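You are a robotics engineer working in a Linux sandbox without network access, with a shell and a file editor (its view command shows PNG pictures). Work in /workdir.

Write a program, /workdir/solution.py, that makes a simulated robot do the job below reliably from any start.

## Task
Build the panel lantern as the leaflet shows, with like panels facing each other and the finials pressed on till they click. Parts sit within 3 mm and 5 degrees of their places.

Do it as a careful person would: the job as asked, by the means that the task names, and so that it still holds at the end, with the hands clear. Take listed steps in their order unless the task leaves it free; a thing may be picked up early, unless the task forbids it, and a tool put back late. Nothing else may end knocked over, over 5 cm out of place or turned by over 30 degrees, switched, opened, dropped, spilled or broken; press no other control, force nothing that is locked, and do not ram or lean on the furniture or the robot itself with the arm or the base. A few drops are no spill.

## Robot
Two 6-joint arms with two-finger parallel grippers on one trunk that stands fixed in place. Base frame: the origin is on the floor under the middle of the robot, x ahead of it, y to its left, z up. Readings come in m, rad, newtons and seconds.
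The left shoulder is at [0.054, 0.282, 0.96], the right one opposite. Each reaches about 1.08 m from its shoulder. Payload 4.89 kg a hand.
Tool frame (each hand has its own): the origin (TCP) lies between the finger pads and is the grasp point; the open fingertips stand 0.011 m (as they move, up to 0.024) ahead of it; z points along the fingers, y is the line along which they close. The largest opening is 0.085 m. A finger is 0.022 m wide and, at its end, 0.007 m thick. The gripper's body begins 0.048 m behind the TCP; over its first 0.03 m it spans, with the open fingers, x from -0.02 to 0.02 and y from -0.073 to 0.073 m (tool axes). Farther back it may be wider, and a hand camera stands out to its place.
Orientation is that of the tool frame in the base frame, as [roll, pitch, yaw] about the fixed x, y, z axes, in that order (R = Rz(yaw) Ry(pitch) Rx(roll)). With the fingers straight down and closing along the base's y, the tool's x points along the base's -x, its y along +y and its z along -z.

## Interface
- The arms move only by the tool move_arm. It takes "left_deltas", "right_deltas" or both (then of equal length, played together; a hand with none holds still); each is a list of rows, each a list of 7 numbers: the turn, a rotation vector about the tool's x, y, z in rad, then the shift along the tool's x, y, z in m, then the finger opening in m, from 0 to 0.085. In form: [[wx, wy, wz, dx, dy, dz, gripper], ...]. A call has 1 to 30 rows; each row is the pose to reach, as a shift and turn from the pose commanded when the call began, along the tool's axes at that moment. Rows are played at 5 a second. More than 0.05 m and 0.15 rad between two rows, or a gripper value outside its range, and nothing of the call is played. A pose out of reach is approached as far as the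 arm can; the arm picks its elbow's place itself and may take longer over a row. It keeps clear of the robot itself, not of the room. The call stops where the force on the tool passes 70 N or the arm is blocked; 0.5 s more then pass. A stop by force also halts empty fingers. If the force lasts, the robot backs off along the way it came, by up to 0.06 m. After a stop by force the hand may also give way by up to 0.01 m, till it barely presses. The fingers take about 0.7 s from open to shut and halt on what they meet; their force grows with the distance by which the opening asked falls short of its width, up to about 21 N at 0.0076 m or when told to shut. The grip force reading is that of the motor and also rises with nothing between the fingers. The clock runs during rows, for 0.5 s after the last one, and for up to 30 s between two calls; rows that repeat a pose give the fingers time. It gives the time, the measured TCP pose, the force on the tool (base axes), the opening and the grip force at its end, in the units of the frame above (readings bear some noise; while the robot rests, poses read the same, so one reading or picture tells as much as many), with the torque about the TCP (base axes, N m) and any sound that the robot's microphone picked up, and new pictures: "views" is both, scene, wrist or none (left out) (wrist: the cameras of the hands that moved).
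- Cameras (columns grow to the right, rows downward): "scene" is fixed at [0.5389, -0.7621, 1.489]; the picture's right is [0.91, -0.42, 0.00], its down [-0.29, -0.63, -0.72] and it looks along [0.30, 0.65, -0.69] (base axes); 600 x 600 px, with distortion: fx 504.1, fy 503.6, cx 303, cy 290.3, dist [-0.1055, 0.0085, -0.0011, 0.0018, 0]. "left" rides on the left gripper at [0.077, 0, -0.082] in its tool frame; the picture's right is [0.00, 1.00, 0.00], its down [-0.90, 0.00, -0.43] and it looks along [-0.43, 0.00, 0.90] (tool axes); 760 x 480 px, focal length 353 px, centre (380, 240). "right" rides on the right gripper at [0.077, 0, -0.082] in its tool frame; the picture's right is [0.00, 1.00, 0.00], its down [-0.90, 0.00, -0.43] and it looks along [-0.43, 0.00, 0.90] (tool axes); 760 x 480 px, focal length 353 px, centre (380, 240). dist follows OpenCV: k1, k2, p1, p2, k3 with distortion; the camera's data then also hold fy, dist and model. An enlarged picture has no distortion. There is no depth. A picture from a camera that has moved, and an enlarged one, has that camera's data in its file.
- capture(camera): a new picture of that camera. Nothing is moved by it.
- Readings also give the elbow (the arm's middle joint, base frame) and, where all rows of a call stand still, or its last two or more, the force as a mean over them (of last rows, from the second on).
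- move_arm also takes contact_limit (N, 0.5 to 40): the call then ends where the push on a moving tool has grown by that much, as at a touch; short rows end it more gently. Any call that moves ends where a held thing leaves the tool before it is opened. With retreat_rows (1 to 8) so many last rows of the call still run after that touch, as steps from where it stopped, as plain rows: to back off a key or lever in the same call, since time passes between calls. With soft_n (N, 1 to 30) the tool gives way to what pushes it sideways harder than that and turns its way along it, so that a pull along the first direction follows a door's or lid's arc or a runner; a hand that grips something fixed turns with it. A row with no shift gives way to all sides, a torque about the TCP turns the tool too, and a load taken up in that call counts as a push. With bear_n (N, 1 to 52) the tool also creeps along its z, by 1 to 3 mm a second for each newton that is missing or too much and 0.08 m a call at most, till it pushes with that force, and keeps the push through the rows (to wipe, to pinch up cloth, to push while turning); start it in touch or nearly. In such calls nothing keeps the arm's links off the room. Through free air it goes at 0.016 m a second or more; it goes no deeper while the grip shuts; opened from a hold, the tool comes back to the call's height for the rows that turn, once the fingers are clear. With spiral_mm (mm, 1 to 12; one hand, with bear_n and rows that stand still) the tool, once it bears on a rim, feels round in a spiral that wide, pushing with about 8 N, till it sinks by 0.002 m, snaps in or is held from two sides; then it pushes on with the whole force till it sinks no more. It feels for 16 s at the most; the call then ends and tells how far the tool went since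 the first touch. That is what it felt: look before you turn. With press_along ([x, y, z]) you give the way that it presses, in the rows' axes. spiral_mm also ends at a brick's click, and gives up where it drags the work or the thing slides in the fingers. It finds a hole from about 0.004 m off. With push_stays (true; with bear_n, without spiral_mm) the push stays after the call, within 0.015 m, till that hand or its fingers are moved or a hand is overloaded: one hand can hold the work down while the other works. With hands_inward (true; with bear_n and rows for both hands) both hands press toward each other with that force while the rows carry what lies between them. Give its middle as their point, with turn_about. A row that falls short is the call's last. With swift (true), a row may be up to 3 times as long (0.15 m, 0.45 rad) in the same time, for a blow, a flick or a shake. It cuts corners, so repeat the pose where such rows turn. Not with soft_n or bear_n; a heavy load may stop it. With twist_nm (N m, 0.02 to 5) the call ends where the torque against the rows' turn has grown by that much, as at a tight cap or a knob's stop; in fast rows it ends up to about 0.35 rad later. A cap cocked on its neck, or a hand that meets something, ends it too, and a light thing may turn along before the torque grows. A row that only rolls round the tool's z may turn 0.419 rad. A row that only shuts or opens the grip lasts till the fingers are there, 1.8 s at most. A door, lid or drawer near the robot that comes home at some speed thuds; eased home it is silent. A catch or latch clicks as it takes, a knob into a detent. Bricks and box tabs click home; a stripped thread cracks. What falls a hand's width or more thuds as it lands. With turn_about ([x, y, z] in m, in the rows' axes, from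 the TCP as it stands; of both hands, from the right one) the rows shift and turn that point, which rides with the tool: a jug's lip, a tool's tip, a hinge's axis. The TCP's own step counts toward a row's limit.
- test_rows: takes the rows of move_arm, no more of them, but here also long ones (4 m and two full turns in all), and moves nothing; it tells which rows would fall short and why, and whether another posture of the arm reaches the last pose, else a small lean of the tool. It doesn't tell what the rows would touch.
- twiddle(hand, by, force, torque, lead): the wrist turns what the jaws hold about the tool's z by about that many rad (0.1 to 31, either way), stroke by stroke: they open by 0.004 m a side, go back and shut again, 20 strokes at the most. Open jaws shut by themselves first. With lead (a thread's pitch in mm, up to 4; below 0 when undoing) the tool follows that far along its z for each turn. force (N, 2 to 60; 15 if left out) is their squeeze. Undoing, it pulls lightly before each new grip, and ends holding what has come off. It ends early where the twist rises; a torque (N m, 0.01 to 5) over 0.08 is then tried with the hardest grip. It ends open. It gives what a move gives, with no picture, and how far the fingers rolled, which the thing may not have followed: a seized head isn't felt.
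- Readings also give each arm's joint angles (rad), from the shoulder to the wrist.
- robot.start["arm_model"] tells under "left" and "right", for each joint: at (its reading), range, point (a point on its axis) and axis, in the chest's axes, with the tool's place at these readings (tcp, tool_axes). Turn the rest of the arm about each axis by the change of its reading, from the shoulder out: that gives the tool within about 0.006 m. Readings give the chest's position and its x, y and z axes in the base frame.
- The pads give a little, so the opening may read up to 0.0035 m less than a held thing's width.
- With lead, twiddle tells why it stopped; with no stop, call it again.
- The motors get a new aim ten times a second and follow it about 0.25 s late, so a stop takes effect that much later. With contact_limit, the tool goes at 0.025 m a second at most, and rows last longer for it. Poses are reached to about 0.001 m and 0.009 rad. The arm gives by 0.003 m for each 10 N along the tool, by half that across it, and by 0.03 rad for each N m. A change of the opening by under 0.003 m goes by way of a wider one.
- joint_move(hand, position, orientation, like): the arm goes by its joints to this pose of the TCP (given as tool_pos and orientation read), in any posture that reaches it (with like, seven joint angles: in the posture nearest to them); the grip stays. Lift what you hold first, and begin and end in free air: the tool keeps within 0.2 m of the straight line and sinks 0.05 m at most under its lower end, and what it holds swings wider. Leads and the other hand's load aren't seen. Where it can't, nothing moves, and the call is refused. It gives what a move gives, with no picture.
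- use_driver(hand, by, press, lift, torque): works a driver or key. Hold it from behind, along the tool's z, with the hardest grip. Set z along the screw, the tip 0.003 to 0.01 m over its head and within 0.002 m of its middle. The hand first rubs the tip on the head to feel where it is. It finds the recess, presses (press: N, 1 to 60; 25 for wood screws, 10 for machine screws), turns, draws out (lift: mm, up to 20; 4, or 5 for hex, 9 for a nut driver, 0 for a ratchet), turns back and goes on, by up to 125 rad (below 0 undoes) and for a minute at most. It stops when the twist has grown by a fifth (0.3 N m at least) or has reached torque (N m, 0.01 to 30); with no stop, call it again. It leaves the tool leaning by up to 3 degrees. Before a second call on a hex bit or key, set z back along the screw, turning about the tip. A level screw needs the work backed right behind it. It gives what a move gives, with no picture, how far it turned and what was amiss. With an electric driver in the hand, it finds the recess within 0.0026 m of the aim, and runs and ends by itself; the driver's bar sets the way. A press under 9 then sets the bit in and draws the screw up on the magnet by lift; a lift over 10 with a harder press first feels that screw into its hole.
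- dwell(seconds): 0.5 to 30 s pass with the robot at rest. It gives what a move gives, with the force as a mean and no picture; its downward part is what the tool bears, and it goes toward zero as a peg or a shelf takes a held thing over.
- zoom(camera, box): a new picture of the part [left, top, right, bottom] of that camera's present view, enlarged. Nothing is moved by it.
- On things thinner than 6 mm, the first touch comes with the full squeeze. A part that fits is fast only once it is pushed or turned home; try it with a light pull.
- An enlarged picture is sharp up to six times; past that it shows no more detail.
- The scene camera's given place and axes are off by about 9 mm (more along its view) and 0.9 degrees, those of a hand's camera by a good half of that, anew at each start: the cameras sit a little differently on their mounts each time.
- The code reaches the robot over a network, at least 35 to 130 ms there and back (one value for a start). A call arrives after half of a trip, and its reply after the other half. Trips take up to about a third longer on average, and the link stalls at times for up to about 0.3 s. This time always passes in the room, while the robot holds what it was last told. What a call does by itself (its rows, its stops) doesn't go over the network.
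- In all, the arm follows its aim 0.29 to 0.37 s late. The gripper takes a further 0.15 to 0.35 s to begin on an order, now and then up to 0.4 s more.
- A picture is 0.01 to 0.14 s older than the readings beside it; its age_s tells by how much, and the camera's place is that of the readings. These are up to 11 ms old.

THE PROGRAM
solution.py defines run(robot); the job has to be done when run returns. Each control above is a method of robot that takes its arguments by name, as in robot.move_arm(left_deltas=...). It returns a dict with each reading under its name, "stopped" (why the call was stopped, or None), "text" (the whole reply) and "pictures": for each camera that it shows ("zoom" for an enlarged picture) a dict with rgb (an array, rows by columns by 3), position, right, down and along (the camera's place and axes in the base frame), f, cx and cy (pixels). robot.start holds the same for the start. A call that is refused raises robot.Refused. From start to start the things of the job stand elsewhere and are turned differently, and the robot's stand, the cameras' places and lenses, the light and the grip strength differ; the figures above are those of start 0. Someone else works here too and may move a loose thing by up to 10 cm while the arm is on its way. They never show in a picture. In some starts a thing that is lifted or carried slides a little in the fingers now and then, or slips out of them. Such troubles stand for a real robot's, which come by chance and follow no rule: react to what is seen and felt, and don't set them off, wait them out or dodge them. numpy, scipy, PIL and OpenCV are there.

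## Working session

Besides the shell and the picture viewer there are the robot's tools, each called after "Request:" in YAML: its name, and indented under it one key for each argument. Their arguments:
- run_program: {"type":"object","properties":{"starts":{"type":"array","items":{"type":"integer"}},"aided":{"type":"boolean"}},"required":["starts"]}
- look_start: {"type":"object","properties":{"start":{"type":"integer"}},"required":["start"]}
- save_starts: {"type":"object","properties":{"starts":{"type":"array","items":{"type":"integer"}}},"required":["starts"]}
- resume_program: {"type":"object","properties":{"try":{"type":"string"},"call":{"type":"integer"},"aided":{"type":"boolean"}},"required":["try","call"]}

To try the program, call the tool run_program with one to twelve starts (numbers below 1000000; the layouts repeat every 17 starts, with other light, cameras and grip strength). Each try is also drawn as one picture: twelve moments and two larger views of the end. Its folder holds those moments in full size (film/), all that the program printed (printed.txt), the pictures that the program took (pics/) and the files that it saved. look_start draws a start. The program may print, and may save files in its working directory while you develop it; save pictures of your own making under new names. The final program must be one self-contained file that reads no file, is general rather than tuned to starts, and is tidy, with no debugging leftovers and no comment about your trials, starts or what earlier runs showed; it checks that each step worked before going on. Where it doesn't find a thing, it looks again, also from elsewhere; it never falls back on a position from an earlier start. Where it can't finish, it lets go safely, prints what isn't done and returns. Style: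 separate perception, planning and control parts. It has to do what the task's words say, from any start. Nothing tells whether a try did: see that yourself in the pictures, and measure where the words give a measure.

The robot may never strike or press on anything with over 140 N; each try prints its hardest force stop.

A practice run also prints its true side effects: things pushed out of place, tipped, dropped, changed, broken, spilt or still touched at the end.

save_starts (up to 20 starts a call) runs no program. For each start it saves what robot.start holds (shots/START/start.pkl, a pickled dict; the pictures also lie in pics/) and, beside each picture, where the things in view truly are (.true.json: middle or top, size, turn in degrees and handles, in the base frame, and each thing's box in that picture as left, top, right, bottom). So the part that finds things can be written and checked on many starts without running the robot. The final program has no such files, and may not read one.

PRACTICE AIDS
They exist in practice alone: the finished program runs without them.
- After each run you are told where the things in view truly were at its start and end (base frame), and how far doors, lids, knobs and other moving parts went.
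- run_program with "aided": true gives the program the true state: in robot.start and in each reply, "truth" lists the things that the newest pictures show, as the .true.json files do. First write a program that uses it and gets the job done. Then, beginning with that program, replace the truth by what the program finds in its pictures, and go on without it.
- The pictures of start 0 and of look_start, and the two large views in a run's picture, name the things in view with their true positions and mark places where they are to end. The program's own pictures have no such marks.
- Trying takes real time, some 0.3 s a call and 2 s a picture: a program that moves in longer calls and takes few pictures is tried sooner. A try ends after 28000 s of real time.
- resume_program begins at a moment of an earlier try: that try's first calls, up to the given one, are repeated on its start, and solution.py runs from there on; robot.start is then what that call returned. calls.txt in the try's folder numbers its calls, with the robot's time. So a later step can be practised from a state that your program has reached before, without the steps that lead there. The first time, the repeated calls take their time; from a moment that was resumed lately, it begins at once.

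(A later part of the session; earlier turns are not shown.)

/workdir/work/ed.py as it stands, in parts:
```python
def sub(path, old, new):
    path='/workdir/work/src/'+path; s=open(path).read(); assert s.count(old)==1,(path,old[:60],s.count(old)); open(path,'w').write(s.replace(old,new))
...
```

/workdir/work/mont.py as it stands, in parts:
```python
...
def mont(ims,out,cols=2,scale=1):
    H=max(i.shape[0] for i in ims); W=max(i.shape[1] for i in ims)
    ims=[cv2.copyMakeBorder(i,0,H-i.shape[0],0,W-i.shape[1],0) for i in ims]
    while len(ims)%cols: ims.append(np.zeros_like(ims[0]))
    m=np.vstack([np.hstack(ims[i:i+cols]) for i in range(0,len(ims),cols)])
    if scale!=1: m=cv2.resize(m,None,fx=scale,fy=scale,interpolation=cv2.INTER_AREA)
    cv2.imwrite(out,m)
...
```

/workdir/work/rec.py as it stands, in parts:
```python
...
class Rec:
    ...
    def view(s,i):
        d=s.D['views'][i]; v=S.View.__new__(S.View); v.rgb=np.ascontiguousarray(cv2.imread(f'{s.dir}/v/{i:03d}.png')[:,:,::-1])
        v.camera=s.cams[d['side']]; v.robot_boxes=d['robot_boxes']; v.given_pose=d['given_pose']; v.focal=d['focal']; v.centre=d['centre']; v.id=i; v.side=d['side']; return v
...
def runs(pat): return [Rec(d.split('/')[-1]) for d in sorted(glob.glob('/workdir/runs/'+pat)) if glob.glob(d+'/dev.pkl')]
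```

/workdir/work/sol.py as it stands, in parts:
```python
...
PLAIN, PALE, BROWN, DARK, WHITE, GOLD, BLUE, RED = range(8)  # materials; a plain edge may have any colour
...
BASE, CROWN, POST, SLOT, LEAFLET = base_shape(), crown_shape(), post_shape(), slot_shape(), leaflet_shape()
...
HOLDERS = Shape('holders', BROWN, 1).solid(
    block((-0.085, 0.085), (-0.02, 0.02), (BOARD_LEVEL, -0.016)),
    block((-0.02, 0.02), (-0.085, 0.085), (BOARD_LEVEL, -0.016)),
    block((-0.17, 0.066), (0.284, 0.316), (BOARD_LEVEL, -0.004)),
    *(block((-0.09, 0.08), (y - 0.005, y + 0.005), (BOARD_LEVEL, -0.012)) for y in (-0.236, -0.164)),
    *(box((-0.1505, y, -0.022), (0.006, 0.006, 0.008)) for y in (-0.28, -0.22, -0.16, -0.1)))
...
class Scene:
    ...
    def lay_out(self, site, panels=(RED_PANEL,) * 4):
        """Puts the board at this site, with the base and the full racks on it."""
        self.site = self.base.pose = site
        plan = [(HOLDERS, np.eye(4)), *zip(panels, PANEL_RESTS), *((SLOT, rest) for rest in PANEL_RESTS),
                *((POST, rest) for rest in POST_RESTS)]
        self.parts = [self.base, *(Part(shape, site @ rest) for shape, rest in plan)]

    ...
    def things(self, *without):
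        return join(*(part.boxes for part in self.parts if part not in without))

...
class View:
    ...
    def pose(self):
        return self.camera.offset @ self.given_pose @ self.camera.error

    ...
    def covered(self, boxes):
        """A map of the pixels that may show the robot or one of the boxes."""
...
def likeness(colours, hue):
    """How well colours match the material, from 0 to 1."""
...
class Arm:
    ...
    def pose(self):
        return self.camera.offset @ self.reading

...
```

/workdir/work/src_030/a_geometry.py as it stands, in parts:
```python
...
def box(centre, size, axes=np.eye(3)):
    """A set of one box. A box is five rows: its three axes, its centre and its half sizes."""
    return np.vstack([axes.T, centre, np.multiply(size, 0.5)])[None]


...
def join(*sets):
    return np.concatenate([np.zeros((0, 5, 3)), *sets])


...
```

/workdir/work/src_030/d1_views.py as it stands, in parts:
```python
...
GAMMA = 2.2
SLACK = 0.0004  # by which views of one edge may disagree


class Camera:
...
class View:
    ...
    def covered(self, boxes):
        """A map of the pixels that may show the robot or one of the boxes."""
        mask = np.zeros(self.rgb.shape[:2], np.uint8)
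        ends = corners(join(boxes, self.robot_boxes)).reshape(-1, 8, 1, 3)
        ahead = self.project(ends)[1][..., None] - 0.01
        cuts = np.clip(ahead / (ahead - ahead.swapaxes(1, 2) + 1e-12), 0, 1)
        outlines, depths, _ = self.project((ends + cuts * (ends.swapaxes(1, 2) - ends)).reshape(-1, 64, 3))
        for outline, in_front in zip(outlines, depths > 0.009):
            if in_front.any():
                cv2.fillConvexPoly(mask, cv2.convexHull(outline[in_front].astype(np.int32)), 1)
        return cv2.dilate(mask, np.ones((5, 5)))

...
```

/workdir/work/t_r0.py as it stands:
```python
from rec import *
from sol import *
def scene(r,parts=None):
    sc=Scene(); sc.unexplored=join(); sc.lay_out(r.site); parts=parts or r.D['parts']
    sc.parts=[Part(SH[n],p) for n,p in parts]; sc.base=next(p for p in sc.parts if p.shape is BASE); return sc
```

Request:
run_program:
  starts: [35,36,37,38]
  aided: true

```text
start 35: the program ran to its end; ended at 1735 s after 583 calls; force stops 0; side effects: none; picture: runs/031_start35/film.png
truly, at the start (base frame, m): battery candle middle [0.655, -0.078, 0.767], turned -30.0 degrees; opal chimney middle [0.682, -0.307, 0.789], turned 22.0 degrees; grooved post middle [0.719, 0.3, 0.835], turned -90.0 degrees; grooved post middle [0.784, 0.3, 0.835], turned -90.0 degrees; grooved post middle [0.849, 0.3, 0.835], turned -90.0 degrees; grooved post middle [0.914, 0.3, 0.835], turned -90.0 degrees; fabric panel middle [0.85, 0.19, 0.811], turned -90.0 degrees; fabric panel middle [0.718, 0.19, 0.811], turned -90.0 degrees; fabric panel middle [0.915, 0.19, 0.811], turned -90.0 degrees; fabric panel middle [0.785, 0.19, 0.811], turned -90.0 degrees; crown frame middle [0.864, -0.2, 0.769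], turned -90.0 degrees; opal diffuser middle [0.745, -0.403, 0.765], turned 4.0 degrees; finial middle [0.761, 0.05, 0.764], turned -164.0 degrees; finial middle [0.738, -0.255, 0.764], turned 95.0 degrees; finial middle [0.726, 0.067, 0.764], turned -92.0 degrees; finial middle [1.019, -0.271, 0.75], turned -17.0 degrees
truly, at the end (base frame, m): battery candle middle [0.868, 0.0, 0.799], turned -13.0 degrees; opal chimney middle [0.682, -0.307, 0.789], turned 22.0 degrees; grooved post middle [0.719, 0.3, 0.835], turned -90.0 degrees; grooved post middle [0.784, 0.3, 0.835], turned -90.0 degrees; grooved post middle [0.849, 0.3, 0.835], turned -90.0 degrees; grooved post middle [0.914, 0.3, 0.835], turned -90.0 degrees; fabric panel middle [0.85, 0.19, 0.811], turned -90.0 degrees; fabric panel middle [0.718, 0.19, 0.811], turned -90.0 degrees; fabric panel middle [0.915, 0.19, 0.811], turned -90.0 degrees; fabric panel middle [0.785, 0.19, 0.811], turned -90.0 degrees; crown frame middle [0.864, -0.2, 0.769], turned -90.0 degrees; opal diffuser middle [0.745, -0.403, 0.765], turned 4.0 degrees; finial middle [0.761, 0.05, 0.764], turned -164.0 degrees; finial middle [0.738, -0.255, 0.764], turned 95.0 degrees; finial middle [0.726, 0.067, 0.764], turned -92.0 degrees; finial middle [1.019, -0.271, 0.75], turned -17.0 degrees
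Trying again: no chimney is to be found.
Trying again: no chimney is to be found.
Trying again: no chimney is to be found.
Trying again: no chimney is to be found.
Trying again: no chimney is to be found.
Trying again: no chimney is to be found.
Trying again: no chimney is to be found.
Trying again: no chimney is to be found.
Giving up: the chimney could not be fitted.
Not done: chimney, post, post, post, post, blue panel, blue panel, red panel, red panel, crown, diffuser, finial, finial, finial, finial.
t 1735 s, cpu 638 s, 274 views, 583 calls, 362 MB

start 36: the program ran to its end; ended at 2264 s after 751 calls; force stops 0; side effects: none; picture: runs/031_start36/film.png
truly, at the start (base frame, m): battery candle middle [0.733, 0.083, 0.773], turned -112.0 degrees; opal chimney middle [0.637, -0.428, 0.765], turned 134.0 degrees; grooved post middle [0.719, 0.3, 0.835], turned -90.0 degrees; grooved post middle [0.784, 0.3, 0.835], turned -90.0 degrees; grooved post middle [0.849, 0.3, 0.835], turned -90.0 degrees; grooved post middle [0.914, 0.3, 0.835], turned -90.0 degrees; fabric panel middle [0.85, 0.19, 0.811], turned -90.0 degrees; fabric panel middle [0.718, 0.19, 0.812], turned -90.0 degrees; fabric panel middle [0.915, 0.19, 0.811], turned -90.0 degrees; fabric panel middle [0.785, 0.19, 0.811], turned -90.0 degrees; crown frame middle [0.864, -0.2, 0.769], turned -90.0 degrees; opal diffuser middle [0.922, -0.368, 0.765], turned 150.0 degrees; finial middle [0.646, 0.233, 0.752], turned 104.0 degrees; finial middle [0.641, 0.01, 0.752], turned 45.0 degrees; finial middle [0.628, -0.377, 0.752], turned -39.0 degrees; finial middle [0.77, -0.362, 0.764], turned -45.0 degrees
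truly, at the end (base frame, m): battery candle middle [0.869, -0.001, 0.799], turned -112.0 degrees; opal chimney middle [0.637, -0.428, 0.765], turned 134.0 degrees; grooved post middle [0.719, 0.3, 0.835], turned -90.0 degrees; grooved post middle [0.784, 0.3, 0.835], turned -90.0 degrees; grooved post middle [0.849, 0.3, 0.835], turned -90.0 degrees; grooved post middle [0.914, 0.3, 0.835], turned -90.0 degrees; fabric panel middle [0.85, 0.19, 0.811], turned -90.0 degrees; fabric panel middle [0.718, 0.19, 0.812], turned -90.0 degrees; fabric panel middle [0.915, 0.19, 0.811], turned -90.0 degrees; fabric panel middle [0.785, 0.19, 0.811], turned -90.0 degrees; crown frame middle [0.864, -0.2, 0.769], turned -90.0 degrees; opal diffuser middle [0.922, -0.368, 0.765], turned 150.0 degrees; finial middle [0.646, 0.233, 0.752], turned 104.0 degrees; finial middle [0.641, 0.01, 0.752], turned 45.0 degrees; finial middle [0.628, -0.377, 0.752], turned -39.0 degrees; finial middle [0.77, -0.362, 0.764], turned -45.0 degrees
Trying again: the candle is not where it was.
Trying again: no chimney is to be found.
Trying again: no chimney is to be found.
Trying again: no chimney is to be found.
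Trying again: no chimney is to be found.
Trying again: no chimney is to be found.
Trying again: no chimney is to be found.
Trying again: no chimney is to be found.
Trying again: no chimney is to be found.
Giving up: the chimney could not be fitted.
Not done: chimney, post, post, post, post, blue panel, blue panel, red panel, red panel, crown, diffuser, finial, finial, finial, finial.
t 2264 s, cpu 824 s, 354 views, 751 calls, 334 MB

start 37: the program ran to its end; ended at 969 s after 353 calls; force stops 0; side effects: none; picture: runs/031_start37/film.png
truly, at the start (base frame, m): battery candle middle [0.648, 0.114, 0.761], turned 158.0 degrees; opal chimney middle [0.646, -0.18, 0.777], turned -52.0 degrees; grooved post middle [0.719, 0.35, 0.835], turned -90.0 degrees; grooved post middle [0.784, 0.35, 0.835], turned -90.0 degrees; grooved post middle [0.849, 0.35, 0.835], turned -90.0 degrees; grooved post middle [0.914, 0.35, 0.835], turned -90.0 degrees; fabric panel middle [0.85, 0.24, 0.811], turned -90.0 degrees; fabric panel middle [0.718, 0.24, 0.812], turned -90.0 degrees; fabric panel middle [0.915, 0.24, 0.811], turned -90.0 degrees; fabric panel middle [0.785, 0.24, 0.811], turned -90.0 degrees; crown frame middle [0.864, -0.15, 0.769], turned -90.0 degrees; opal diffuser middle [0.891, -0.32, 0.765], turned -38.0 degrees; finial middle [0.685, 0.046, 0.764], turned 169.0 degrees; finial middle [0.684, -0.006, 0.764], turned 146.0 degrees; finial middle [0.688, -0.288, 0.764], turned 56.0 degrees; finial middle [0.733, -0.262, 0.764], turned -112.0 degrees
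truly, at the end (base frame, m): battery candle middle [0.869, 0.049, 0.799], turned 158.0 degrees; opal chimney middle [0.869, 0.05, 0.815], turned -37.0 degrees; grooved post middle [0.927, -0.008, 0.839], turned -89.0 degrees; grooved post middle [0.811, -0.008, 0.839], turned -89.0 degrees; grooved post middle [0.927, 0.107, 0.839], turned -90.0 degrees; grooved post middle [0.811, 0.108, 0.839], turned -89.0 degrees; fabric panel middle [0.847, 0.24, 0.811], turned -90.0 degrees; fabric panel middle [0.719, 0.24, 0.811], turned -90.0 degrees; fabric panel middle [0.881, 0.24, 0.821], turned -90.0 degrees; fabric panel middle [0.782, 0.234, 0.811], turned -90.0 degrees; crown frame middle [0.864, -0.15, 0.769], turned -90.0 degrees; opal diffuser middle [0.891, -0.32, 0.765], turned -38.0 degrees; finial middle [0.685, 0.046, 0.764], turned 169.0 degrees; finial middle [0.684, -0.006, 0.764], turned 146.0 degrees; finial middle [0.688, -0.288, 0.764], turned 56.0 degrees; finial middle [0.733, -0.262, 0.764], turned -112.0 degrees
Trying again: the post slipped out of the fingers.
Trying again: the blue panel slipped out of the fingers.
Trying again: the blue panel cannot be taken straight to its place.
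Trying again: the blue panel cannot be taken straight to its place.
Trying again: the blue panel cannot be taken straight to its place.
Trying again: the blue panel cannot be taken straight to its place.
Trying again: the blue panel cannot be taken straight to its place.
Trying again: the blue panel cannot be taken straight to its place.
Trying again: the blue panel cannot be taken straight to its place.
Giving up: the blue panel could not be fitted.
Not done: blue panel, blue panel, red panel, red panel, crown, diffuser, finial, finial, finial, finial.
t 969 s, cpu 260 s, 118 views, 351 calls, 430 MB

start 38: the program ran to its end; ended at 2929 s after 1003 calls; force stops 0; side effects: ln chimney on the floor; picture: runs/031_start38/film.png
truly, at the start (base frame, m): battery candle middle [0.637, -0.429, 0.761], turned 65.0 degrees; opal chimney middle [0.749, -0.536, 0.777], turned 26.0 degrees; grooved post middle [0.719, 0.2, 0.835], turned -90.0 degrees; grooved post middle [0.784, 0.2, 0.835], turned -90.0 degrees; grooved post middle [0.849, 0.2, 0.835], turned -90.0 degrees; grooved post middle [0.914, 0.2, 0.835], turned -90.0 degrees; fabric panel middle [0.85, 0.09, 0.811], turned -90.0 degrees; fabric panel middle [0.718, 0.09, 0.812], turned -90.0 degrees; fabric panel middle [0.915, 0.09, 0.811], turned -90.0 degrees; fabric panel middle [0.785, 0.09, 0.811], turned -90.0 degrees; crown frame middle [0.864, -0.3, 0.769], turned -90.0 degrees; opal diffuser middle [0.896, -0.452, 0.765], turned 91.0 degrees; finial middle [0.709, -0.148, 0.764], turned 1.0 degrees; finial middle [0.732, -0.417, 0.764], turned -59.0 degrees; finial middle [0.718, -0.023, 0.764], turned -2.0 degrees; finial middle [0.68, -0.207, 0.764], turned 42.0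 degrees
truly, at the end (base frame, m): battery candle middle [0.868, -0.1, 0.799], turned 79.0 degrees; opal chimney middle [0.305, -0.511, 0.026], turned 58.0 degrees; grooved post middle [0.719, 0.2, 0.835], turned -90.0 degrees; grooved post middle [0.784, 0.2, 0.835], turned -90.0 degrees; grooved post middle [0.849, 0.2, 0.835], turned -90.0 degrees; grooved post middle [0.914, 0.2, 0.835], turned -90.0 degrees; fabric panel middle [0.85, 0.09, 0.811], turned -90.0 degrees; fabric panel middle [0.718, 0.09, 0.812], turned -90.0 degrees; fabric panel middle [0.915, 0.09, 0.811], turned -90.0 degrees; fabric panel middle [0.785, 0.09, 0.811], turned -90.0 degrees; crown frame middle [0.864, -0.3, 0.769], turned -90.0 degrees; opal diffuser middle [0.896, -0.452, 0.765], turned 91.0 degrees; finial middle [0.709, -0.148, 0.764], turned 1.0 degrees; finial middle [0.732, -0.417, 0.764], turned -59.0 degrees; finial middle [0.718, -0.023, 0.764], turned -2.0 degrees; finial middle [0.68, -0.207, 0.764], turned 42.0 degrees
Trying again: the candle is not where it was.
Trying again: no candle is to be found.
Trying again: the candle is not where it was.
Trying again: the candle is not where it was.
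Trying again: no chimney is to be found.
Trying again: no chimney is to be found.
Trying again: no chimney is to be found.
Trying again: no chimney is to be found.
Trying again: no chimney is to be found.
Trying again: no chimney is to be found.
Trying again: no chimney is to be found.
Trying again: no chimney is to be found.
Giving up: the chimney could not be fitted.
Not done: chimney, post, post, post, post, blue panel, blue panel, red panel, red panel, crown, diffuser, finial, finial, finial, finial.
t 2929 s, cpu 1102 s, 461 views, 1003 calls, 426 MB
```

```bash
cd /workdir/work; for s in 35 36 38; do echo == $s; grep -v "^ *[0-9.]* *#" ../runs/031_start$s/log.txt | sed "s/  */ /g; s/\[ /[/g" | grep -v " view \|park" | head -50 | cut -c1-140 | grep -v "fit [0-9]* \(red\|blue\|leaf\)" | head -36; done
```

```text
== 35
 0.0 > survey
 39.6 > find_parts diffuser 1
 39.6 > identify diffuser
 39.6 < identify Fit 0.05 [-221.7 -93.7 -38.2]
 39.6 > find_parts chimney 1
 39.6 > identify chimney
 39.6 < identify Fit 0.11 [-259.8 -65.1 -16.4]
 39.6 > identify chimney
 39.6 < identify Fit 0.09 [-267.3 47.6 -12.9]
 39.6 > identify chimney
 39.6 < identify Fit 0.16 [-173.3 -261.7 -16.7]
 39.6 > find_parts candle 1
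 39.6 > identify candle
 39.6 < identify Fit 0.79 [-205.4 -78. -29.3]
 39.6 < find_parts candle@[-214. -78. -10.] t25
 39.6 > find_parts finial 4
 39.6 > identify finial
 39.6 < identify Fit 0.61 [-143.1 67.1 -25.9]
 39.6 > identify finial
 39.6 < identify Fit 0.64 [-107.9 50.3 -25.9]
 39.6 > identify finial
 39.6 < identify Fit 0.72 [-131. -255.4 -25.6]
 39.6 < find_parts finial@[-131. -255. -13.] t0, finial@[-108. 50. -14.] t1, finial@[-143. 67. -13.] t0
 39.6 > search diffuser 1
 65.3 > track_down diffuser
 65.3 hunt 0 diffuser@[317. -192. 89.] t97 [10, 11] vote 0.00 TRUE-fit [-441.4 -210.9 -101. ] t0
 81.8 > track_down diffuser
 81.8 hunt 1 diffuser@[252. 97. 103.] t104 [12, 13] vote 0.10 TRUE-fit [-376.6 -499.5 -114.6] t0
 97.6 > track_down diffuser
 97.6 hunt 2 diffuser@[102. -326. 36.] t44 [14, 15] vote 0.00 TRUE-fit [-226.1 -76.3 -47.6] t0
 111.3 > track_down diffuser
 111.3 hunt 3 diffuser@[-316. 8. -31.] t55 [16, 17] vote 0.09 TRUE-fit [192.1 -411. 18.9] t0
 125.1 > track_down diffuser
 125.1 hunt 4 diffuser@[267. -321. 176.] t66 [18, 19] vote 0.00 TRUE-fit [-391. -81.1 -187.8] t0
 136.3 > track_down diffuser
 136.3 hunt 5 diffuser@[129. 683. 17.] t118 [20, 21] vote 0.03 TRUE-fit [-253.1 -1085.7 -28.8] t0
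== 36
 0.0 > survey
 41.3 > find_parts diffuser 1
 41.3 > find_parts chimney 1
 41.3 > identify chimney
 41.3 < identify Fit 0.08 [-269.1 -131.8 -9.9]
 41.3 > find_parts candle 1
 41.3 > identify candle
 41.3 < identify Fit 0.18 [-252.1 -127.5 -20.2]
 41.3 > find_parts finial 4
 41.3 > identify finial
 41.3 < identify Fit 0.69 [-228. 10.1 -37.3]
 41.3 < find_parts finial@[-228. 10. -25.] t0
 41.3 > search diffuser 1
 63.3 > track_down diffuser
 63.3 hunt 0 diffuser@[361. 173. 212.] t152 [10, 11] vote 0.00 TRUE-fit [-308. -540.9 -223.6] t0
 78.2 > track_down diffuser
 78.2 hunt 1 diffuser@[89. 111. 120.] t133 [12, 13] vote 0.03 TRUE-fit [-36. -479.1 -131.7] t0
 92.1 > track_down diffuser
 92.1 hunt 2 diffuser@[-295. -60. -38.] t42 [14, 15] vote 0.07 TRUE-fit [347.5 -308.1 26.5] t0
 105.9 > track_down diffuser
 105.9 hunt 3 diffuser@[3. 345. 114.] t169 [16, 17] vote 0.00 TRUE-fit [49.5 -712.7 -125.8] t0
 122.0 > track_down diffuser
 122.0 hunt 4 diffuser@[-141. -261. 37.] t76 [18, 19] vote 0.00 TRUE-fit [193.8 -106.7 -49. ] t0
 137.1 > track_down diffuser
 137.1 hunt 5 diffuser@[-36. 154. 59.] t100 [20, 21] vote 0.00 TRUE-fit [88.6 -522.5 -70.2] t0
 152.1 > track_down diffuser
 152.1 hunt 6 diffuser@[109. -596. 19.] t106 [22, 23] vote 0.00 TRUE-fit [-56.6 227.5 -30.9] t0
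 164.8 > track_down diffuser
 164.8 hunt 7 diffuser@[8. 282. 169.] t122 [24, 25] vote 0.00 TRUE-fit [45.2 -649.9 -181.1] t0
 164.8 > search chimney 1
 180.2 > find_parts chimney 1
 180.2 > identify chimney
 180.2 < identify Fit 0.12 [-268.5 -125.6 -11.7]
 189.7 > track_down chimney
 189.7 hunt 8 chimney@[289. 208. 169.] t159 [28, 29] vote 0.00 TRUE-fit [-521.5 -635.7 -180.9] t90
 210.5 > find_parts chimney 1
== 38
 0.0 > survey
 31.6 > find_parts diffuser 1
 31.6 > identify diffuser
 31.6 < identify Fit 0.76 [26.5 -352. -26.3]
 31.6 < find_parts diffuser@[27. -352. -13.] t0
 31.6 > find_parts chimney 1
 31.6 > identify chimney
 31.6 < identify Fit 0.13 [-89.7 -556.9 -41.7]
 31.6 > identify chimney
 31.6 < identify Fit 0.27 [-133.6 -386.8 -20.6]
 31.6 > identify chimney
 31.6 < identify Fit 0.32 [-130. -400. -24.6]
 31.6 > find_parts candle 1
 31.6 > identify candle
 31.6 < identify Fit 0.24 [-130.6 -428.8 -5.7]
 31.6 > identify candle
 31.6 < identify Fit 0.27 [199.4 74.1 -13.7]
 31.6 > identify candle
 31.6 < identify Fit 0.18 [-58.4 -575.6 -23.1]
 31.6 > find_parts finial 4
 31.6 > identify finial
 31.6 < identify Fit 0.68 [-160. -47.6 -25.6]
 31.6 > identify finial
 31.6 < identify Fit 0.71 [-150.9 77.5 -25.6]
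 31.6 > identify finial
 31.6 < identify Fit 0.74 [-189.1 -106.8 -25.3]
 31.6 > identify finial
 31.6 < identify Fit 0.65 [-137.4 -316.7 -25.1]
 31.6 < find_parts finial@[-189. -107. -13.] t0, finial@[-151. 77. -13.] t0, finial@[-160. -48. -13.] t0, finial@[-137. -317. -13.] t0
 31.6 > search diffuser 1
 31.6 > search chimney 1
 63.2 > find_parts chimney 1
 63.2 > identify chimney
 63.2 < identify Fit 0.00 None
 73.5 > find_parts chimney 1
 73.5 > identify chimney
```

```bash
cd /workdir/work && sed -n 1,168p src/d2_survey.py
```

```text
# ======================================================================================
# Perception: finding the board, calibrating the cameras, finding loose parts
# ======================================================================================

def find_board(views, level=0.76, cell=0.004):
    """The board's rough frame, from matching its plan to a map of light wood; None if it isn't seen."""
    xs, ys = np.arange(0.3, 1.4, cell), np.arange(-0.9, 0.9, cell)
    points = np.stack([*np.meshgrid(xs, ys, indexing='ij'), np.full((len(xs), len(ys)), level)], -1)
    wood = np.zeros(points.shape[:2], np.float32)
    for view in views:
        pixels, _, inside = view.project(points)
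        colours = view.colours(pixels)
        wood += (inside & (colours.max(-1) > 60)) * (2 * likeness(colours, PALE) - 1)
    grid = np.stack(np.meshgrid(*(cell * np.arange(-n, n + 1) for n in (75, 125)), 0, indexing='ij'), -1)[:, :, 0]
    best, site = 0.35, None
    for heading in range(-30, 31, 2):
        x, y, _ = np.moveaxis(apply(turn(UP, -heading), grid), -1, 0)
        beyond = np.maximum(abs(x - np.mean(BOARD_X)) - np.ptp(BOARD_X) / 2, abs(y) - BOARD_Y[1])
        crown = np.maximum(abs(x - CROWN_REST[0, 3]), abs(y - CROWN_REST[1, 3]))
        plan = (beyond < 0) * 2.0 - (beyond < 0.04)
        plan[(np.maximum(abs(x), abs(y)) < 0.075) | ((crown < 0.075) & (crown > 0.042))] = -2
        plan[(y > 0.12) & (y < 0.35) & (beyond < 0)] = 0
        match = cv2.matchTemplate(np.clip(wood, -1, 1), plan.astype(np.float32), cv2.TM_CCORR) / abs(plan).sum()
        i, j = np.unravel_index(match.argmax(), match.shape)
        if match[i, j] > best:
            best, site = match[i, j], shift(xs[i + 75], ys[j + 125], level + 0.018) @ turn(UP, heading)
    return site


def calibrate(views, site, obstacles):
    """Corrects the cameras' mounts and the arms' offsets so that all views agree on the base and the
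    crown. Returns the poses of these two, or None if too few views bear them out."""
    cameras = list(dict.fromkeys(view.camera for view in views))
    sigma = np.r_[0.02, 0.02, 0.01, 0.001, 0.001, 0.05, 0.003, 0.003, 0.0003, 0.03,
                  np.tile(np.repeat([0.006, 0.012, 0.001, 0.001], 3), len(cameras))]

    def unpack(scaled):
        """Sets the cameras' corrections and gives the poses."""
        v = scaled * sigma
        for camera, (error, offset) in zip(cameras, v[10:].reshape(-1, 2, 6)):
            camera.error, camera.offset = displacement(error), site @ displacement(offset) @ np.linalg.inv(site)
        base = site @ displacement(v[:6])
        return {BASE: base, CROWN: base @ CROWN_REST @ displacement(np.r_[v[6:9], 0, 0, v[9]])}

    def misfits(scaled):
        poses = unpack(scaled)
        wanted = np.array([poses[shape] for _, shape, _, _ in sightings])
        misses = difference(np.array([view.pose @ seen for view, _, seen, _ in sightings]), wanted)
        return np.r_[scaled, np.einsum('nij,nj->ni', [root for *_, root in sightings], misses).ravel()]

    state = np.zeros(len(sigma))
    for metres, degrees in ((0.007, 1.0), (0.0015, 0.4)):
        sightings, poses = [], unpack(state)
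        for view, shape in itertools.product(views, (BASE, CROWN)):
            found = fit(shape, poses[shape], [view], carried(obstacles, poses[BASE]), metres, degrees)
            if found.score > 0.45 and found.count > 60:
                root = np.linalg.cholesky(found.information + 1e-3 * np.eye(6)).T
                sightings.append((view, shape, np.linalg.solve(view.pose, found.pose), root))
        if min(len({view for view, *_ in sightings if view.camera is camera}) for camera in cameras) < 2:
            return None
        state = least_squares(misfits, state, loss='soft_l1', max_nfev=30).x
    return unpack(state)


def find_leaflet(views, scene):
    """The leaflet, as the place behind the board where its sheet covers most white."""
    sheet = np.array([(0.59 * up, 0.21 * across, 0.81 * up) for up in (0.012, 0.05, 0.12) for across in (-0.93, 0, 0.93)])
    round_it = np.vstack([sheet[:3] - 0.025 * EX, sheet[3::3] - 0.03 * EY, sheet[5::3] + 0.03 * EY])
    rng = np.random.default_rng(0)
    best, spread = np.array([0.2, 0, 0]), np.array([0.08, 0.25, 0.25])
    for _ in range(4):
        trials = np.vstack([best, best + spread * rng.normal(size=(1500, 3))])
        poses = scene.site @ displacement(np.insert(trials, [2, 2, 2], [TABLE_LEVEL, 0, 0], axis=1))
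        points = np.vstack([sheet, round_it]) @ poses[:, :3, :3].swapaxes(1, 2) + poses[:, None, :3, 3]
        white = share_of(WHITE, points, views, scene.things())
        votes = white[:, :len(sheet)].mean(1) - white[:, len(sheet):].mean(1)
        best, spread = trials[votes.argmax()], 0.4 * spread
    if votes.max() < 0.2:
        return None
    return Part(LEAFLET, fit(LEAFLET, poses[votes.argmax()], views, scene.things(), (0.01, 0.01, 0.001), (0.1, 0.1, 3)).pose)


def share_of(hue, points, views, known):
    """For a 2-d array of points, the share of the views that show this material there."""
    votes, seen = np.zeros((2, *points.shape[:2]))
    for view in views:
        pixels, free = view.uncovered(points, known)
        votes += free * likeness(view.colours(pixels), hue)
        seen += free
    return votes / (seen + 0.4)


def spots(shape, views, scene, cell=0.005):
    """Places on the table where there may be such a part, the likeliest first."""
    height, size = BULK[shape]
    floor = scene.floor(*np.meshgrid(np.arange(*TABLE_X, cell), np.arange(*TABLE_Y, cell)))
    share = share_of(shape.hue, floor + height * UP, views, scene.things())
    inner, outer = (ndimage.gaussian_filter(share, width * size / cell, mode='constant') for width in (0.3, 0.9))
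    blob = inner - 0.7 * outer
    peaks = (blob == ndimage.maximum_filter(blob, round(size / cell))) & (blob > 0.12)
    return floor[peaks][np.argsort(-blob[peaks])]


def rack_colours(views, scene):
    """The shapes of the panels in the rack: the two that look bluest are the blue ones."""
    face = np.array([(x, 0, z) for x in (-0.035, 0, 0.035) for z in (0.05, 0.08, 0.11)])
    blueness = []
    for panel in scene.loose(RED_PANEL):
        others = scene.things(panel)
        points = apply(panel.pose, face)[None]
        blueness.append(np.sum(share_of(BLUE, points, views, others) - share_of(RED, points, views, others)))
    return [BLUE_PANEL if rank >= 2 else RED_PANEL for rank in np.argsort(np.argsort(blueness))]


def resting(shape, tilts, headings=(0,), radius=None):
    """Ways in which a part comes to rest: a pose on the floor, and how many degrees it may be off."""
    rests = [(turn(UP, heading) @ shift(z=0.0002 * tilt), (tilt, tilt, 15)) for tilt in tilts for heading in headings]
    if radius:
        rests += [(turn(UP, heading) @ shift(z=radius) @ turn(EY, 90) @ shift(z=-shape.height / 2), (4, 4, 15))
                  for heading in range(0, 180 if shape is CHIMNEY else 360, 45)]
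    return rests


# The height and the width of each loose part's bulk.
BULK = {DIFFUSER: (0.009, 0.08), CHIMNEY: (0.035, 0.045), CANDLE: (0.02, 0.035), FINIAL: (0.012, 0.016)}
RESTS = {DIFFUSER: resting(DIFFUSER, [8], (0, 30, 60)), CHIMNEY: resting(CHIMNEY, (1, 10), radius=0.025),
         CANDLE: resting(CANDLE, (1, 14), radius=0.019), FINIAL: resting(FINIAL, [1], radius=0.01)}
SURE = 0.5  # the least score of a fit that is believed


def identify(shape, spot, views, known):
    """The best fit of a part that rests near this point of the floor."""
    spread = 0.003 + 0.1 * BULK[shape][1]
    near = sorted((view for view in views if view.project(spot, 10)[2]),
                  key=lambda view: np.linalg.norm(view.eye - spot) / view.focal)[:4]
    best = Fit(None)
    for rest, degrees in RESTS[shape]:
        guess = Part(shape, moved(rest, spot))
        found = fit(shape, guess.pose, near, known, (spread, spread, 0.004), degrees, frame(guess.middle))
        if found.score > best.score + 0.02:
            best = found
        if best.score > 0.78:
            break
    return best


def find_parts(shape, count, places, views, scene):
    """Adds up to so many parts of this shape to the scene, from these places. Returns the new parts."""
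    found = []
    for spot in places:
        found.append(identify(shape, spot, views, scene.things()))
        if sum(result.score > 0.65 for result in found) == count:
            break
    parts = []
    for result in sorted(found, key=lambda result: -result.score):
        if result.score > SURE and len(parts) < count:
            part = Part(shape, result.pose)
            if all(np.linalg.norm(part.middle - other.middle) > 0.018 for other in scene.parts):
                parts.append(part)
                scene.parts.append(part)
    return parts


# By how much a part that others are set on may have shifted (m) and turned since it was last seen.
PLAY = {BASE: ((0.001, 0.001, 0.0006), (0.1, 0.1, 0.5)), POST: (0.0006, (0.8, 0.8, 3)), CROWN: (0.001, 0.5),
        SLOT: (0.001, (0.1, 0.1, 0.3))}
```

```bash
cd /workdir/work && cat > t_c5.py <<'E'
from t_r0 import *
import sys
ims=[]
for n in sys.argv[1:]:
    r=Rec(n); print(n,{k:np.round(c.gain,2).tolist() for k,c in r.cams.items()})
    for i in (0,1,7):
        v=r.view(i); w=likeness(v.rgb*v.camera.gain,WHITE)
        im=v.rgb[:,:,::-1].copy(); im[(w>0.5)&((np.indices(w.shape).sum(0)%4)==0)]=(255,0,0); ims.append(im)
mont(ims,'m.png',3,0.6)
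E
python3 t_c5.py 031_start35 031_start36 031_start38
```

```text
031_start35 {'left': [1.18, 1.4, 1.51], 'right': [1.12, 1.2, 1.31]}
031_start36 {'left': [1.15, 1.27, 1.31], 'right': [1.07, 1.16, 1.2]}
031_start38 {'left': [1.15, 1.25, 1.28], 'right': [1.28, 1.43, 1.53]}
```

View /workdir/work/m.png

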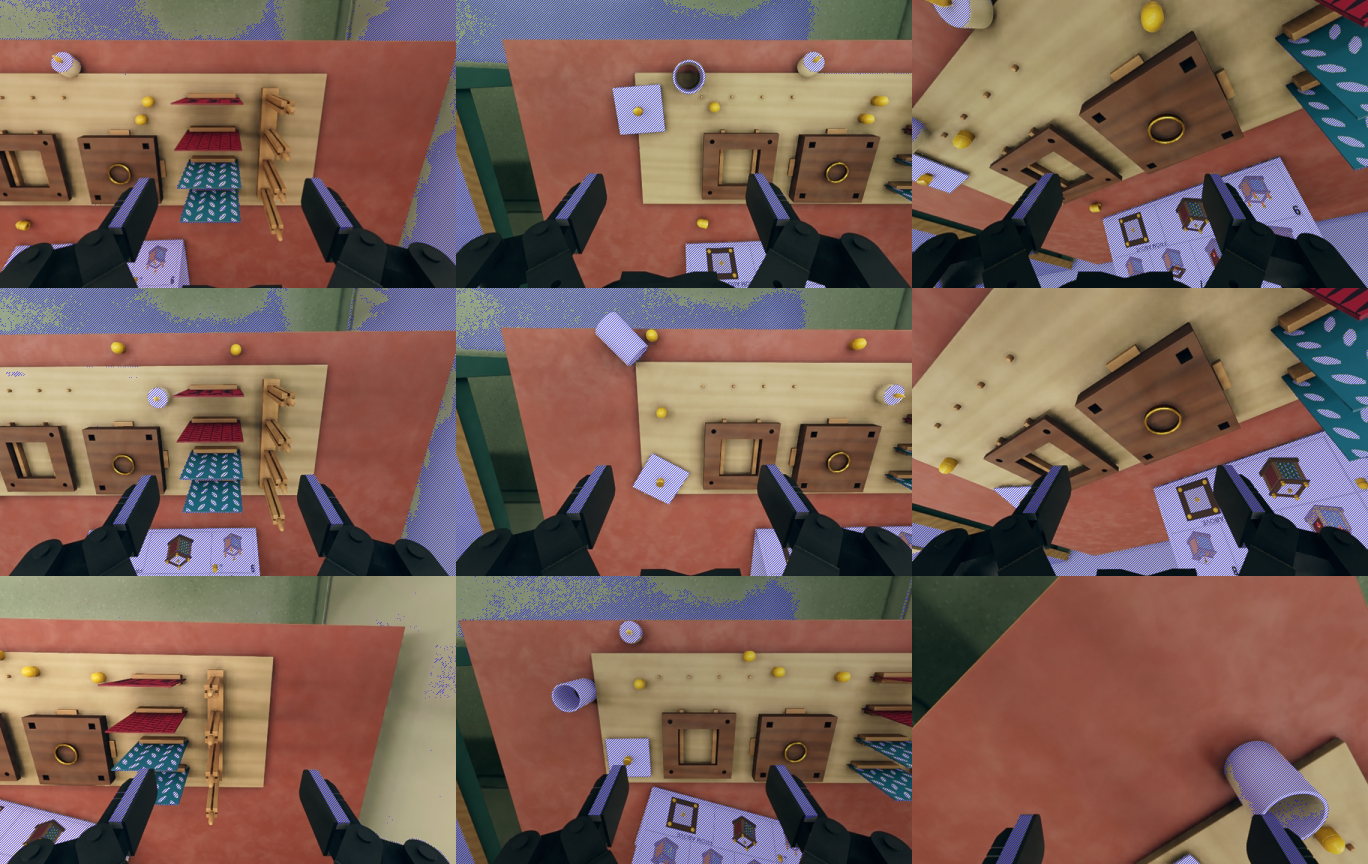

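```bash
cd /workdir/work && cat > t_c6.py <<'E'
from t_r0 import *
import sys
ims=[]
for n in sys.argv[1:]:
    r=Rec(n); sc=scene(r); print(n,[(p.shape.name,((p.middle-r.site[:3,3])*1000).round().tolist(),round(np.degrees(np.arctan2(p.pose[1,0],p.pose[0,0])))) for p in sc.parts if p.shape in (LEAFLET,HOLDERS)])
    for i in (0,1,7):
        v=r.view(i); w=v.covered(sc.things())
        im=v.rgb[:,:,::-1].copy(); im[(w>0.5)&((np.indices(w.shape).sum(0)%4)==0)]=(255,0,0); ims.append(im)
mont(ims,'m.png',3,0.6)
E
python3 t_c6.py 031_start35 031_start36 031_start38
```

```text
031_start35 [('holders', [0.0, 0.0, -2.0], 0), ('leaflet', [157.0, -80.0, 95.0], -18)]
031_start36 [('holders', [0.0, 0.0, -2.0], 0), ('leaflet', [215.0, 70.0, 96.0], 9)]
031_start38 [('holders', [0.0, 0.0, -2.0], 0), ('leaflet', [144.0, -165.0, 95.0], 5)]
```

View /workdir/work/m.png

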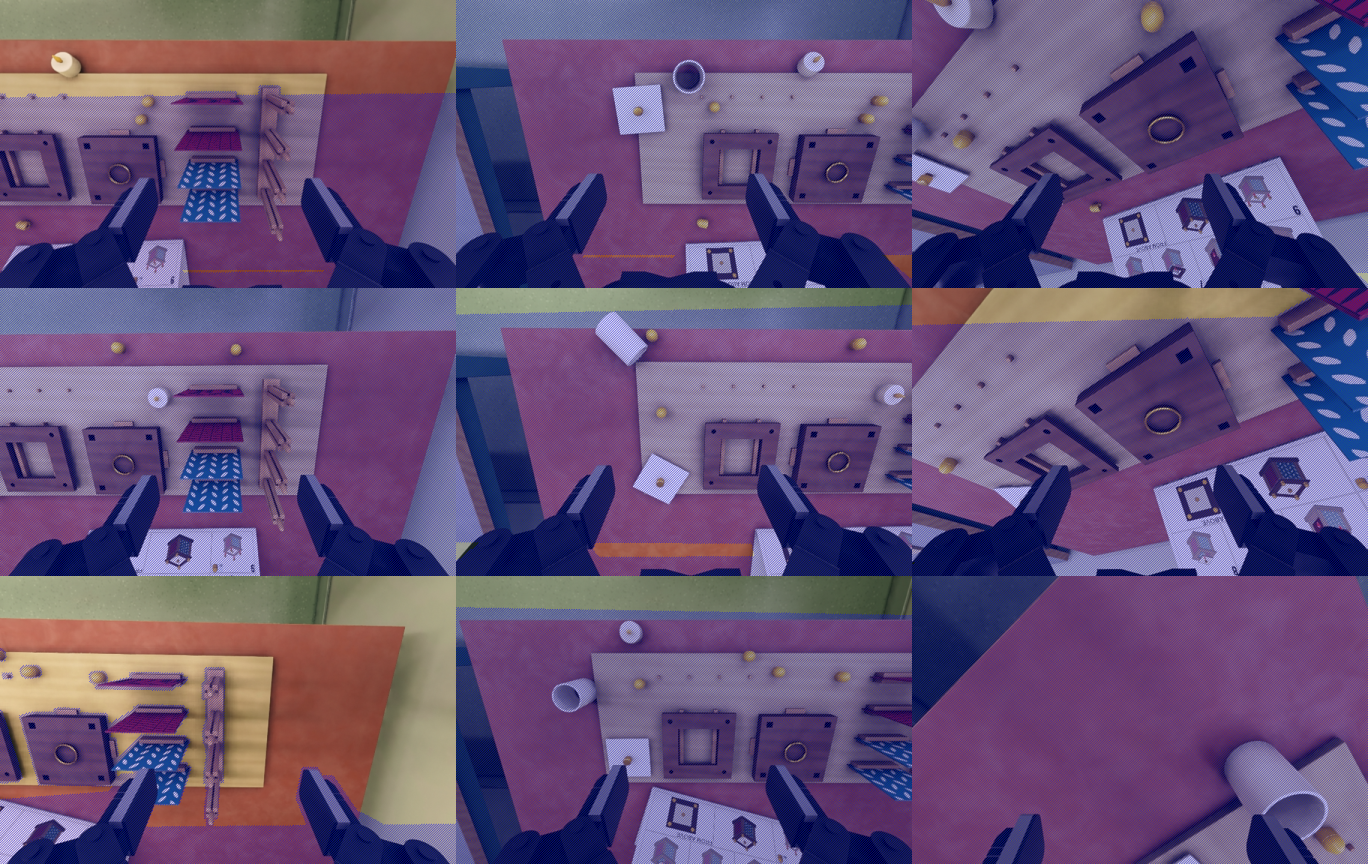

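```bash
cd /workdir/work && grep -n "def first_hits" -A26 src/a_geometry.py; grep -n "def covered" -A12 src_021/d1_views.py
```

```text
144:def first_hits(eye, rays, boxes):
145-    """How far each unit ray goes from the eye till it meets a box."""
146-    origin = np.einsum('nij,nj->ni', boxes[:, :3], eye - boxes[:, 3])[..., None]
147-    speed = boxes[:, :3] @ rays.T
148-    speed[abs(speed) < 1e-9] = 1e-9
149-    middle, half = -origin / speed, boxes[:, 4, :, None] / abs(speed)
150-    enter, leave = (middle - half).max(1), (middle + half).min(1)
151-    return np.where((enter > 0) & (enter + 0.0005 < leave), enter, np.inf).min(0, initial=np.inf)
152-
153-
154-def hidden(eye, points, boxes):
155-    return first_hits(eye, unit(points - eye), boxes) < np.linalg.norm(points - eye, axis=1) - 0.0015
156-
157-
```

```bash
cd /workdir/work && python3 - <<'E'
from ed import *
sub('d1_views.py',"SLACK = 0.0004  # by which views of one edge may disagree\n","SLACK = 0.0004  # by which views of one edge may disagree\nNEAR = 0.035  # anything closer to a camera is its own housing\n")
sub('d1_views.py',"[..., None] - 0.01\n","[..., None] - NEAR\n")
sub('d1_views.py',"depths > 0.009)","depths > 0.99 * NEAR)")
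sub('a_geometry.py',"(enter > 0) & (enter + 0.0005","(enter > 0.02) & (enter + 0.0005")
sub('a_geometry.py','till it meets a box."""','till it meets a box, the very closest ones aside."""')
E
python3 build.py && cat > t_c7.py <<'E'
from t_r0 import *
import sys
for r in runs('031*')+runs('030*')+runs('021*'):
    try: sc=scene(r)
    except Exception as e: sc=Scene(); sc.lay_out(r.site)
    print(r.name,[round(r.view(i).covered(join()).mean(),2) for i in range(0,24,2)])
E
python3 t_c7.py; python3 t_c6.py 031_start35 031_start36 031_start38
```

```text
031_start35 [np.float64(0.18), np.float64(0.17), np.float64(0.17), np.float64(0.21), np.float64(0.2), np.float64(0.2), np.float64(0.16), np.float64(0.2), np.float64(0.16), np.float64(0.2), np.float64(0.17), np.float64(0.2)]
031_start36 [np.float64(0.13), np.float64(0.13), np.float64(0.13), np.float64(0.18), np.float64(0.18), np.float64(0.13), np.float64(0.18), np.float64(0.17), np.float64(0.13), np.float64(0.18), np.float64(0.13), np.float64(0.17)]
031_start37 [np.float64(0.12), np.float64(0.12), np.float64(0.12), np.float64(0.13), np.float64(0.12), np.float64(0.0), np.float64(0.0), np.float64(0.01), np.float64(0.26), np.float64(0.02), np.float64(0.03), np.float64(0.17)]
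031_start38 [np.float64(0.11), np.float64(0.1), np.float64(0.11), np.float64(0.11), np.float64(0.03), np.float64(0.03), np.float64(0.11), np.float64(0.11), np.float64(0.0), np.float64(0.1), np.float64(0.11), np.float64(0.0)]
030_start45 [np.float64(0.13), np.float64(0.13), np.float64(0.13), np.float64(0.13), np.float64(0.0), np.float64(0.2), np.float64(0.01), np.float64(0.05), np.float64(0.03), np.float64(0.12), np.float64(0.03), np.float64(0.17)]
030_start51 [np.float64(0.17), np.float64(0.17), np.float64(0.13), np.float64(0.12), np.float64(0.01), np.float64(0.0), np.float64(0.16), np.float64(0.02), np.float64(0.04), np.float64(0.16), np.float64(0.02), np.float64(0.05)]
021_start17 [np.float64(0.12), np.float64(0.12), np.float64(0.12), np.float64(0.12), np.float64(0.0), np.float64(0.28), np.float64(0.11), np.float64(0.02), np.float64(0.13), np.float64(0.17), np.float64(0.0), np.float64(0.14)]
021_start18 [np.float64(0.12), np.float64(0.12), np.float64(0.12), np.float64(0.12), np.float64(0.12), np.float64(0.0), np.float64(0.0), np.float64(0.47), np.float64(0.21), np.float64(0.0), np.float64(0.19), np.float64(0.01)]
021_start21 [np.float64(0.14), np.float64(0.14), np.float64(0.11), np.float64(0.11), np.float64(0.0), np.float64(0.35), np.float64(0.12), np.float64(0.02), np.float64(0.02), np.float64(0.11), np.float64(0.02), np.float64(0.03)]
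021_start22 [np.float64(0.11), np.float64(0.11), np.float64(0.11), np.float64(0.14), np.float64(0.13), np.float64(0.0), np.float64(0.0), np.float64(0.0), np.float64(0.23), np.float64(0.03), np.float64(0.05), np.float64(0.03)]
021_start24 [np.float64(0.1), np.float64(0.1), np.float64(0.1), np.float64(0.12), np.float64(0.12), np.float64(0.0), np.float64(0.01), np.float64(0.26), np.float64(0.02), np.float64(0.04), np.float64(0.17), np.float64(0.05)]
021_start25 [np.float64(0.13), np.float64(0.13), np.float64(0.13), np.float64(0.16), np.float64(0.16), np.float64(0.0), np.float64(0.15), np.float64(0.0), np.float64(0.0), np.float64(0.0), np.float64(0.25), np.float64(0.02)]
021_start28 [np.float64(0.11), np.float64(0.11), np.float64(0.15), np.float64(0.15), np.float64(0.0), np.float64(0.01), np.float64(0.15), np.float64(0.02), np.float64(0.07), np.float64(0.12), np.float64(0.02), np.float64(0.04)]
021_start31 [np.float64(0.16), np.float64(0.16), np.float64(0.16), np.float64(0.15), np.float64(0.15), np.float64(0.0), np.float64(0.02), np.float64(0.2), np.float64(0.01), np.float64(0.05), np.float64(0.17), np.float64(0.06)]
021_start32 [np.float64(0.13), np.float64(0.13), np.float64(0.13), np.float64(0.12), np.float64(0.12), np.float64(0.0), np.float64(0.13), np.float64(0.35), np.float64(0.09), np.float64(0.0), np.float64(0.28), np.float64(0.11)]
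021_start33 [np.float64(0.16), np.float64(0.15), np.float64(0.15), np.float64(0.17), np.float64(0.17), np.float64(0.0), np.float64(0.01), np.float64(0.15), np.float64(0.03), np.float64(0.05), np.float64(0.19), np.float64(0.06)]
031_start35 [('holders', [0.0, 0.0, -2.0], 0), ('leaflet', [157.0, -80.0, 95.0], -18)]
031_start36 [('holders', [0.0, 0.0, -2.0], 0), ('leaflet', [215.0, 70.0, 96.0], 9)]
031_start38 [('holders', [0.0, 0.0, -2.0], 0), ('leaflet', [144.0, -165.0, 95.0], 5)]
```

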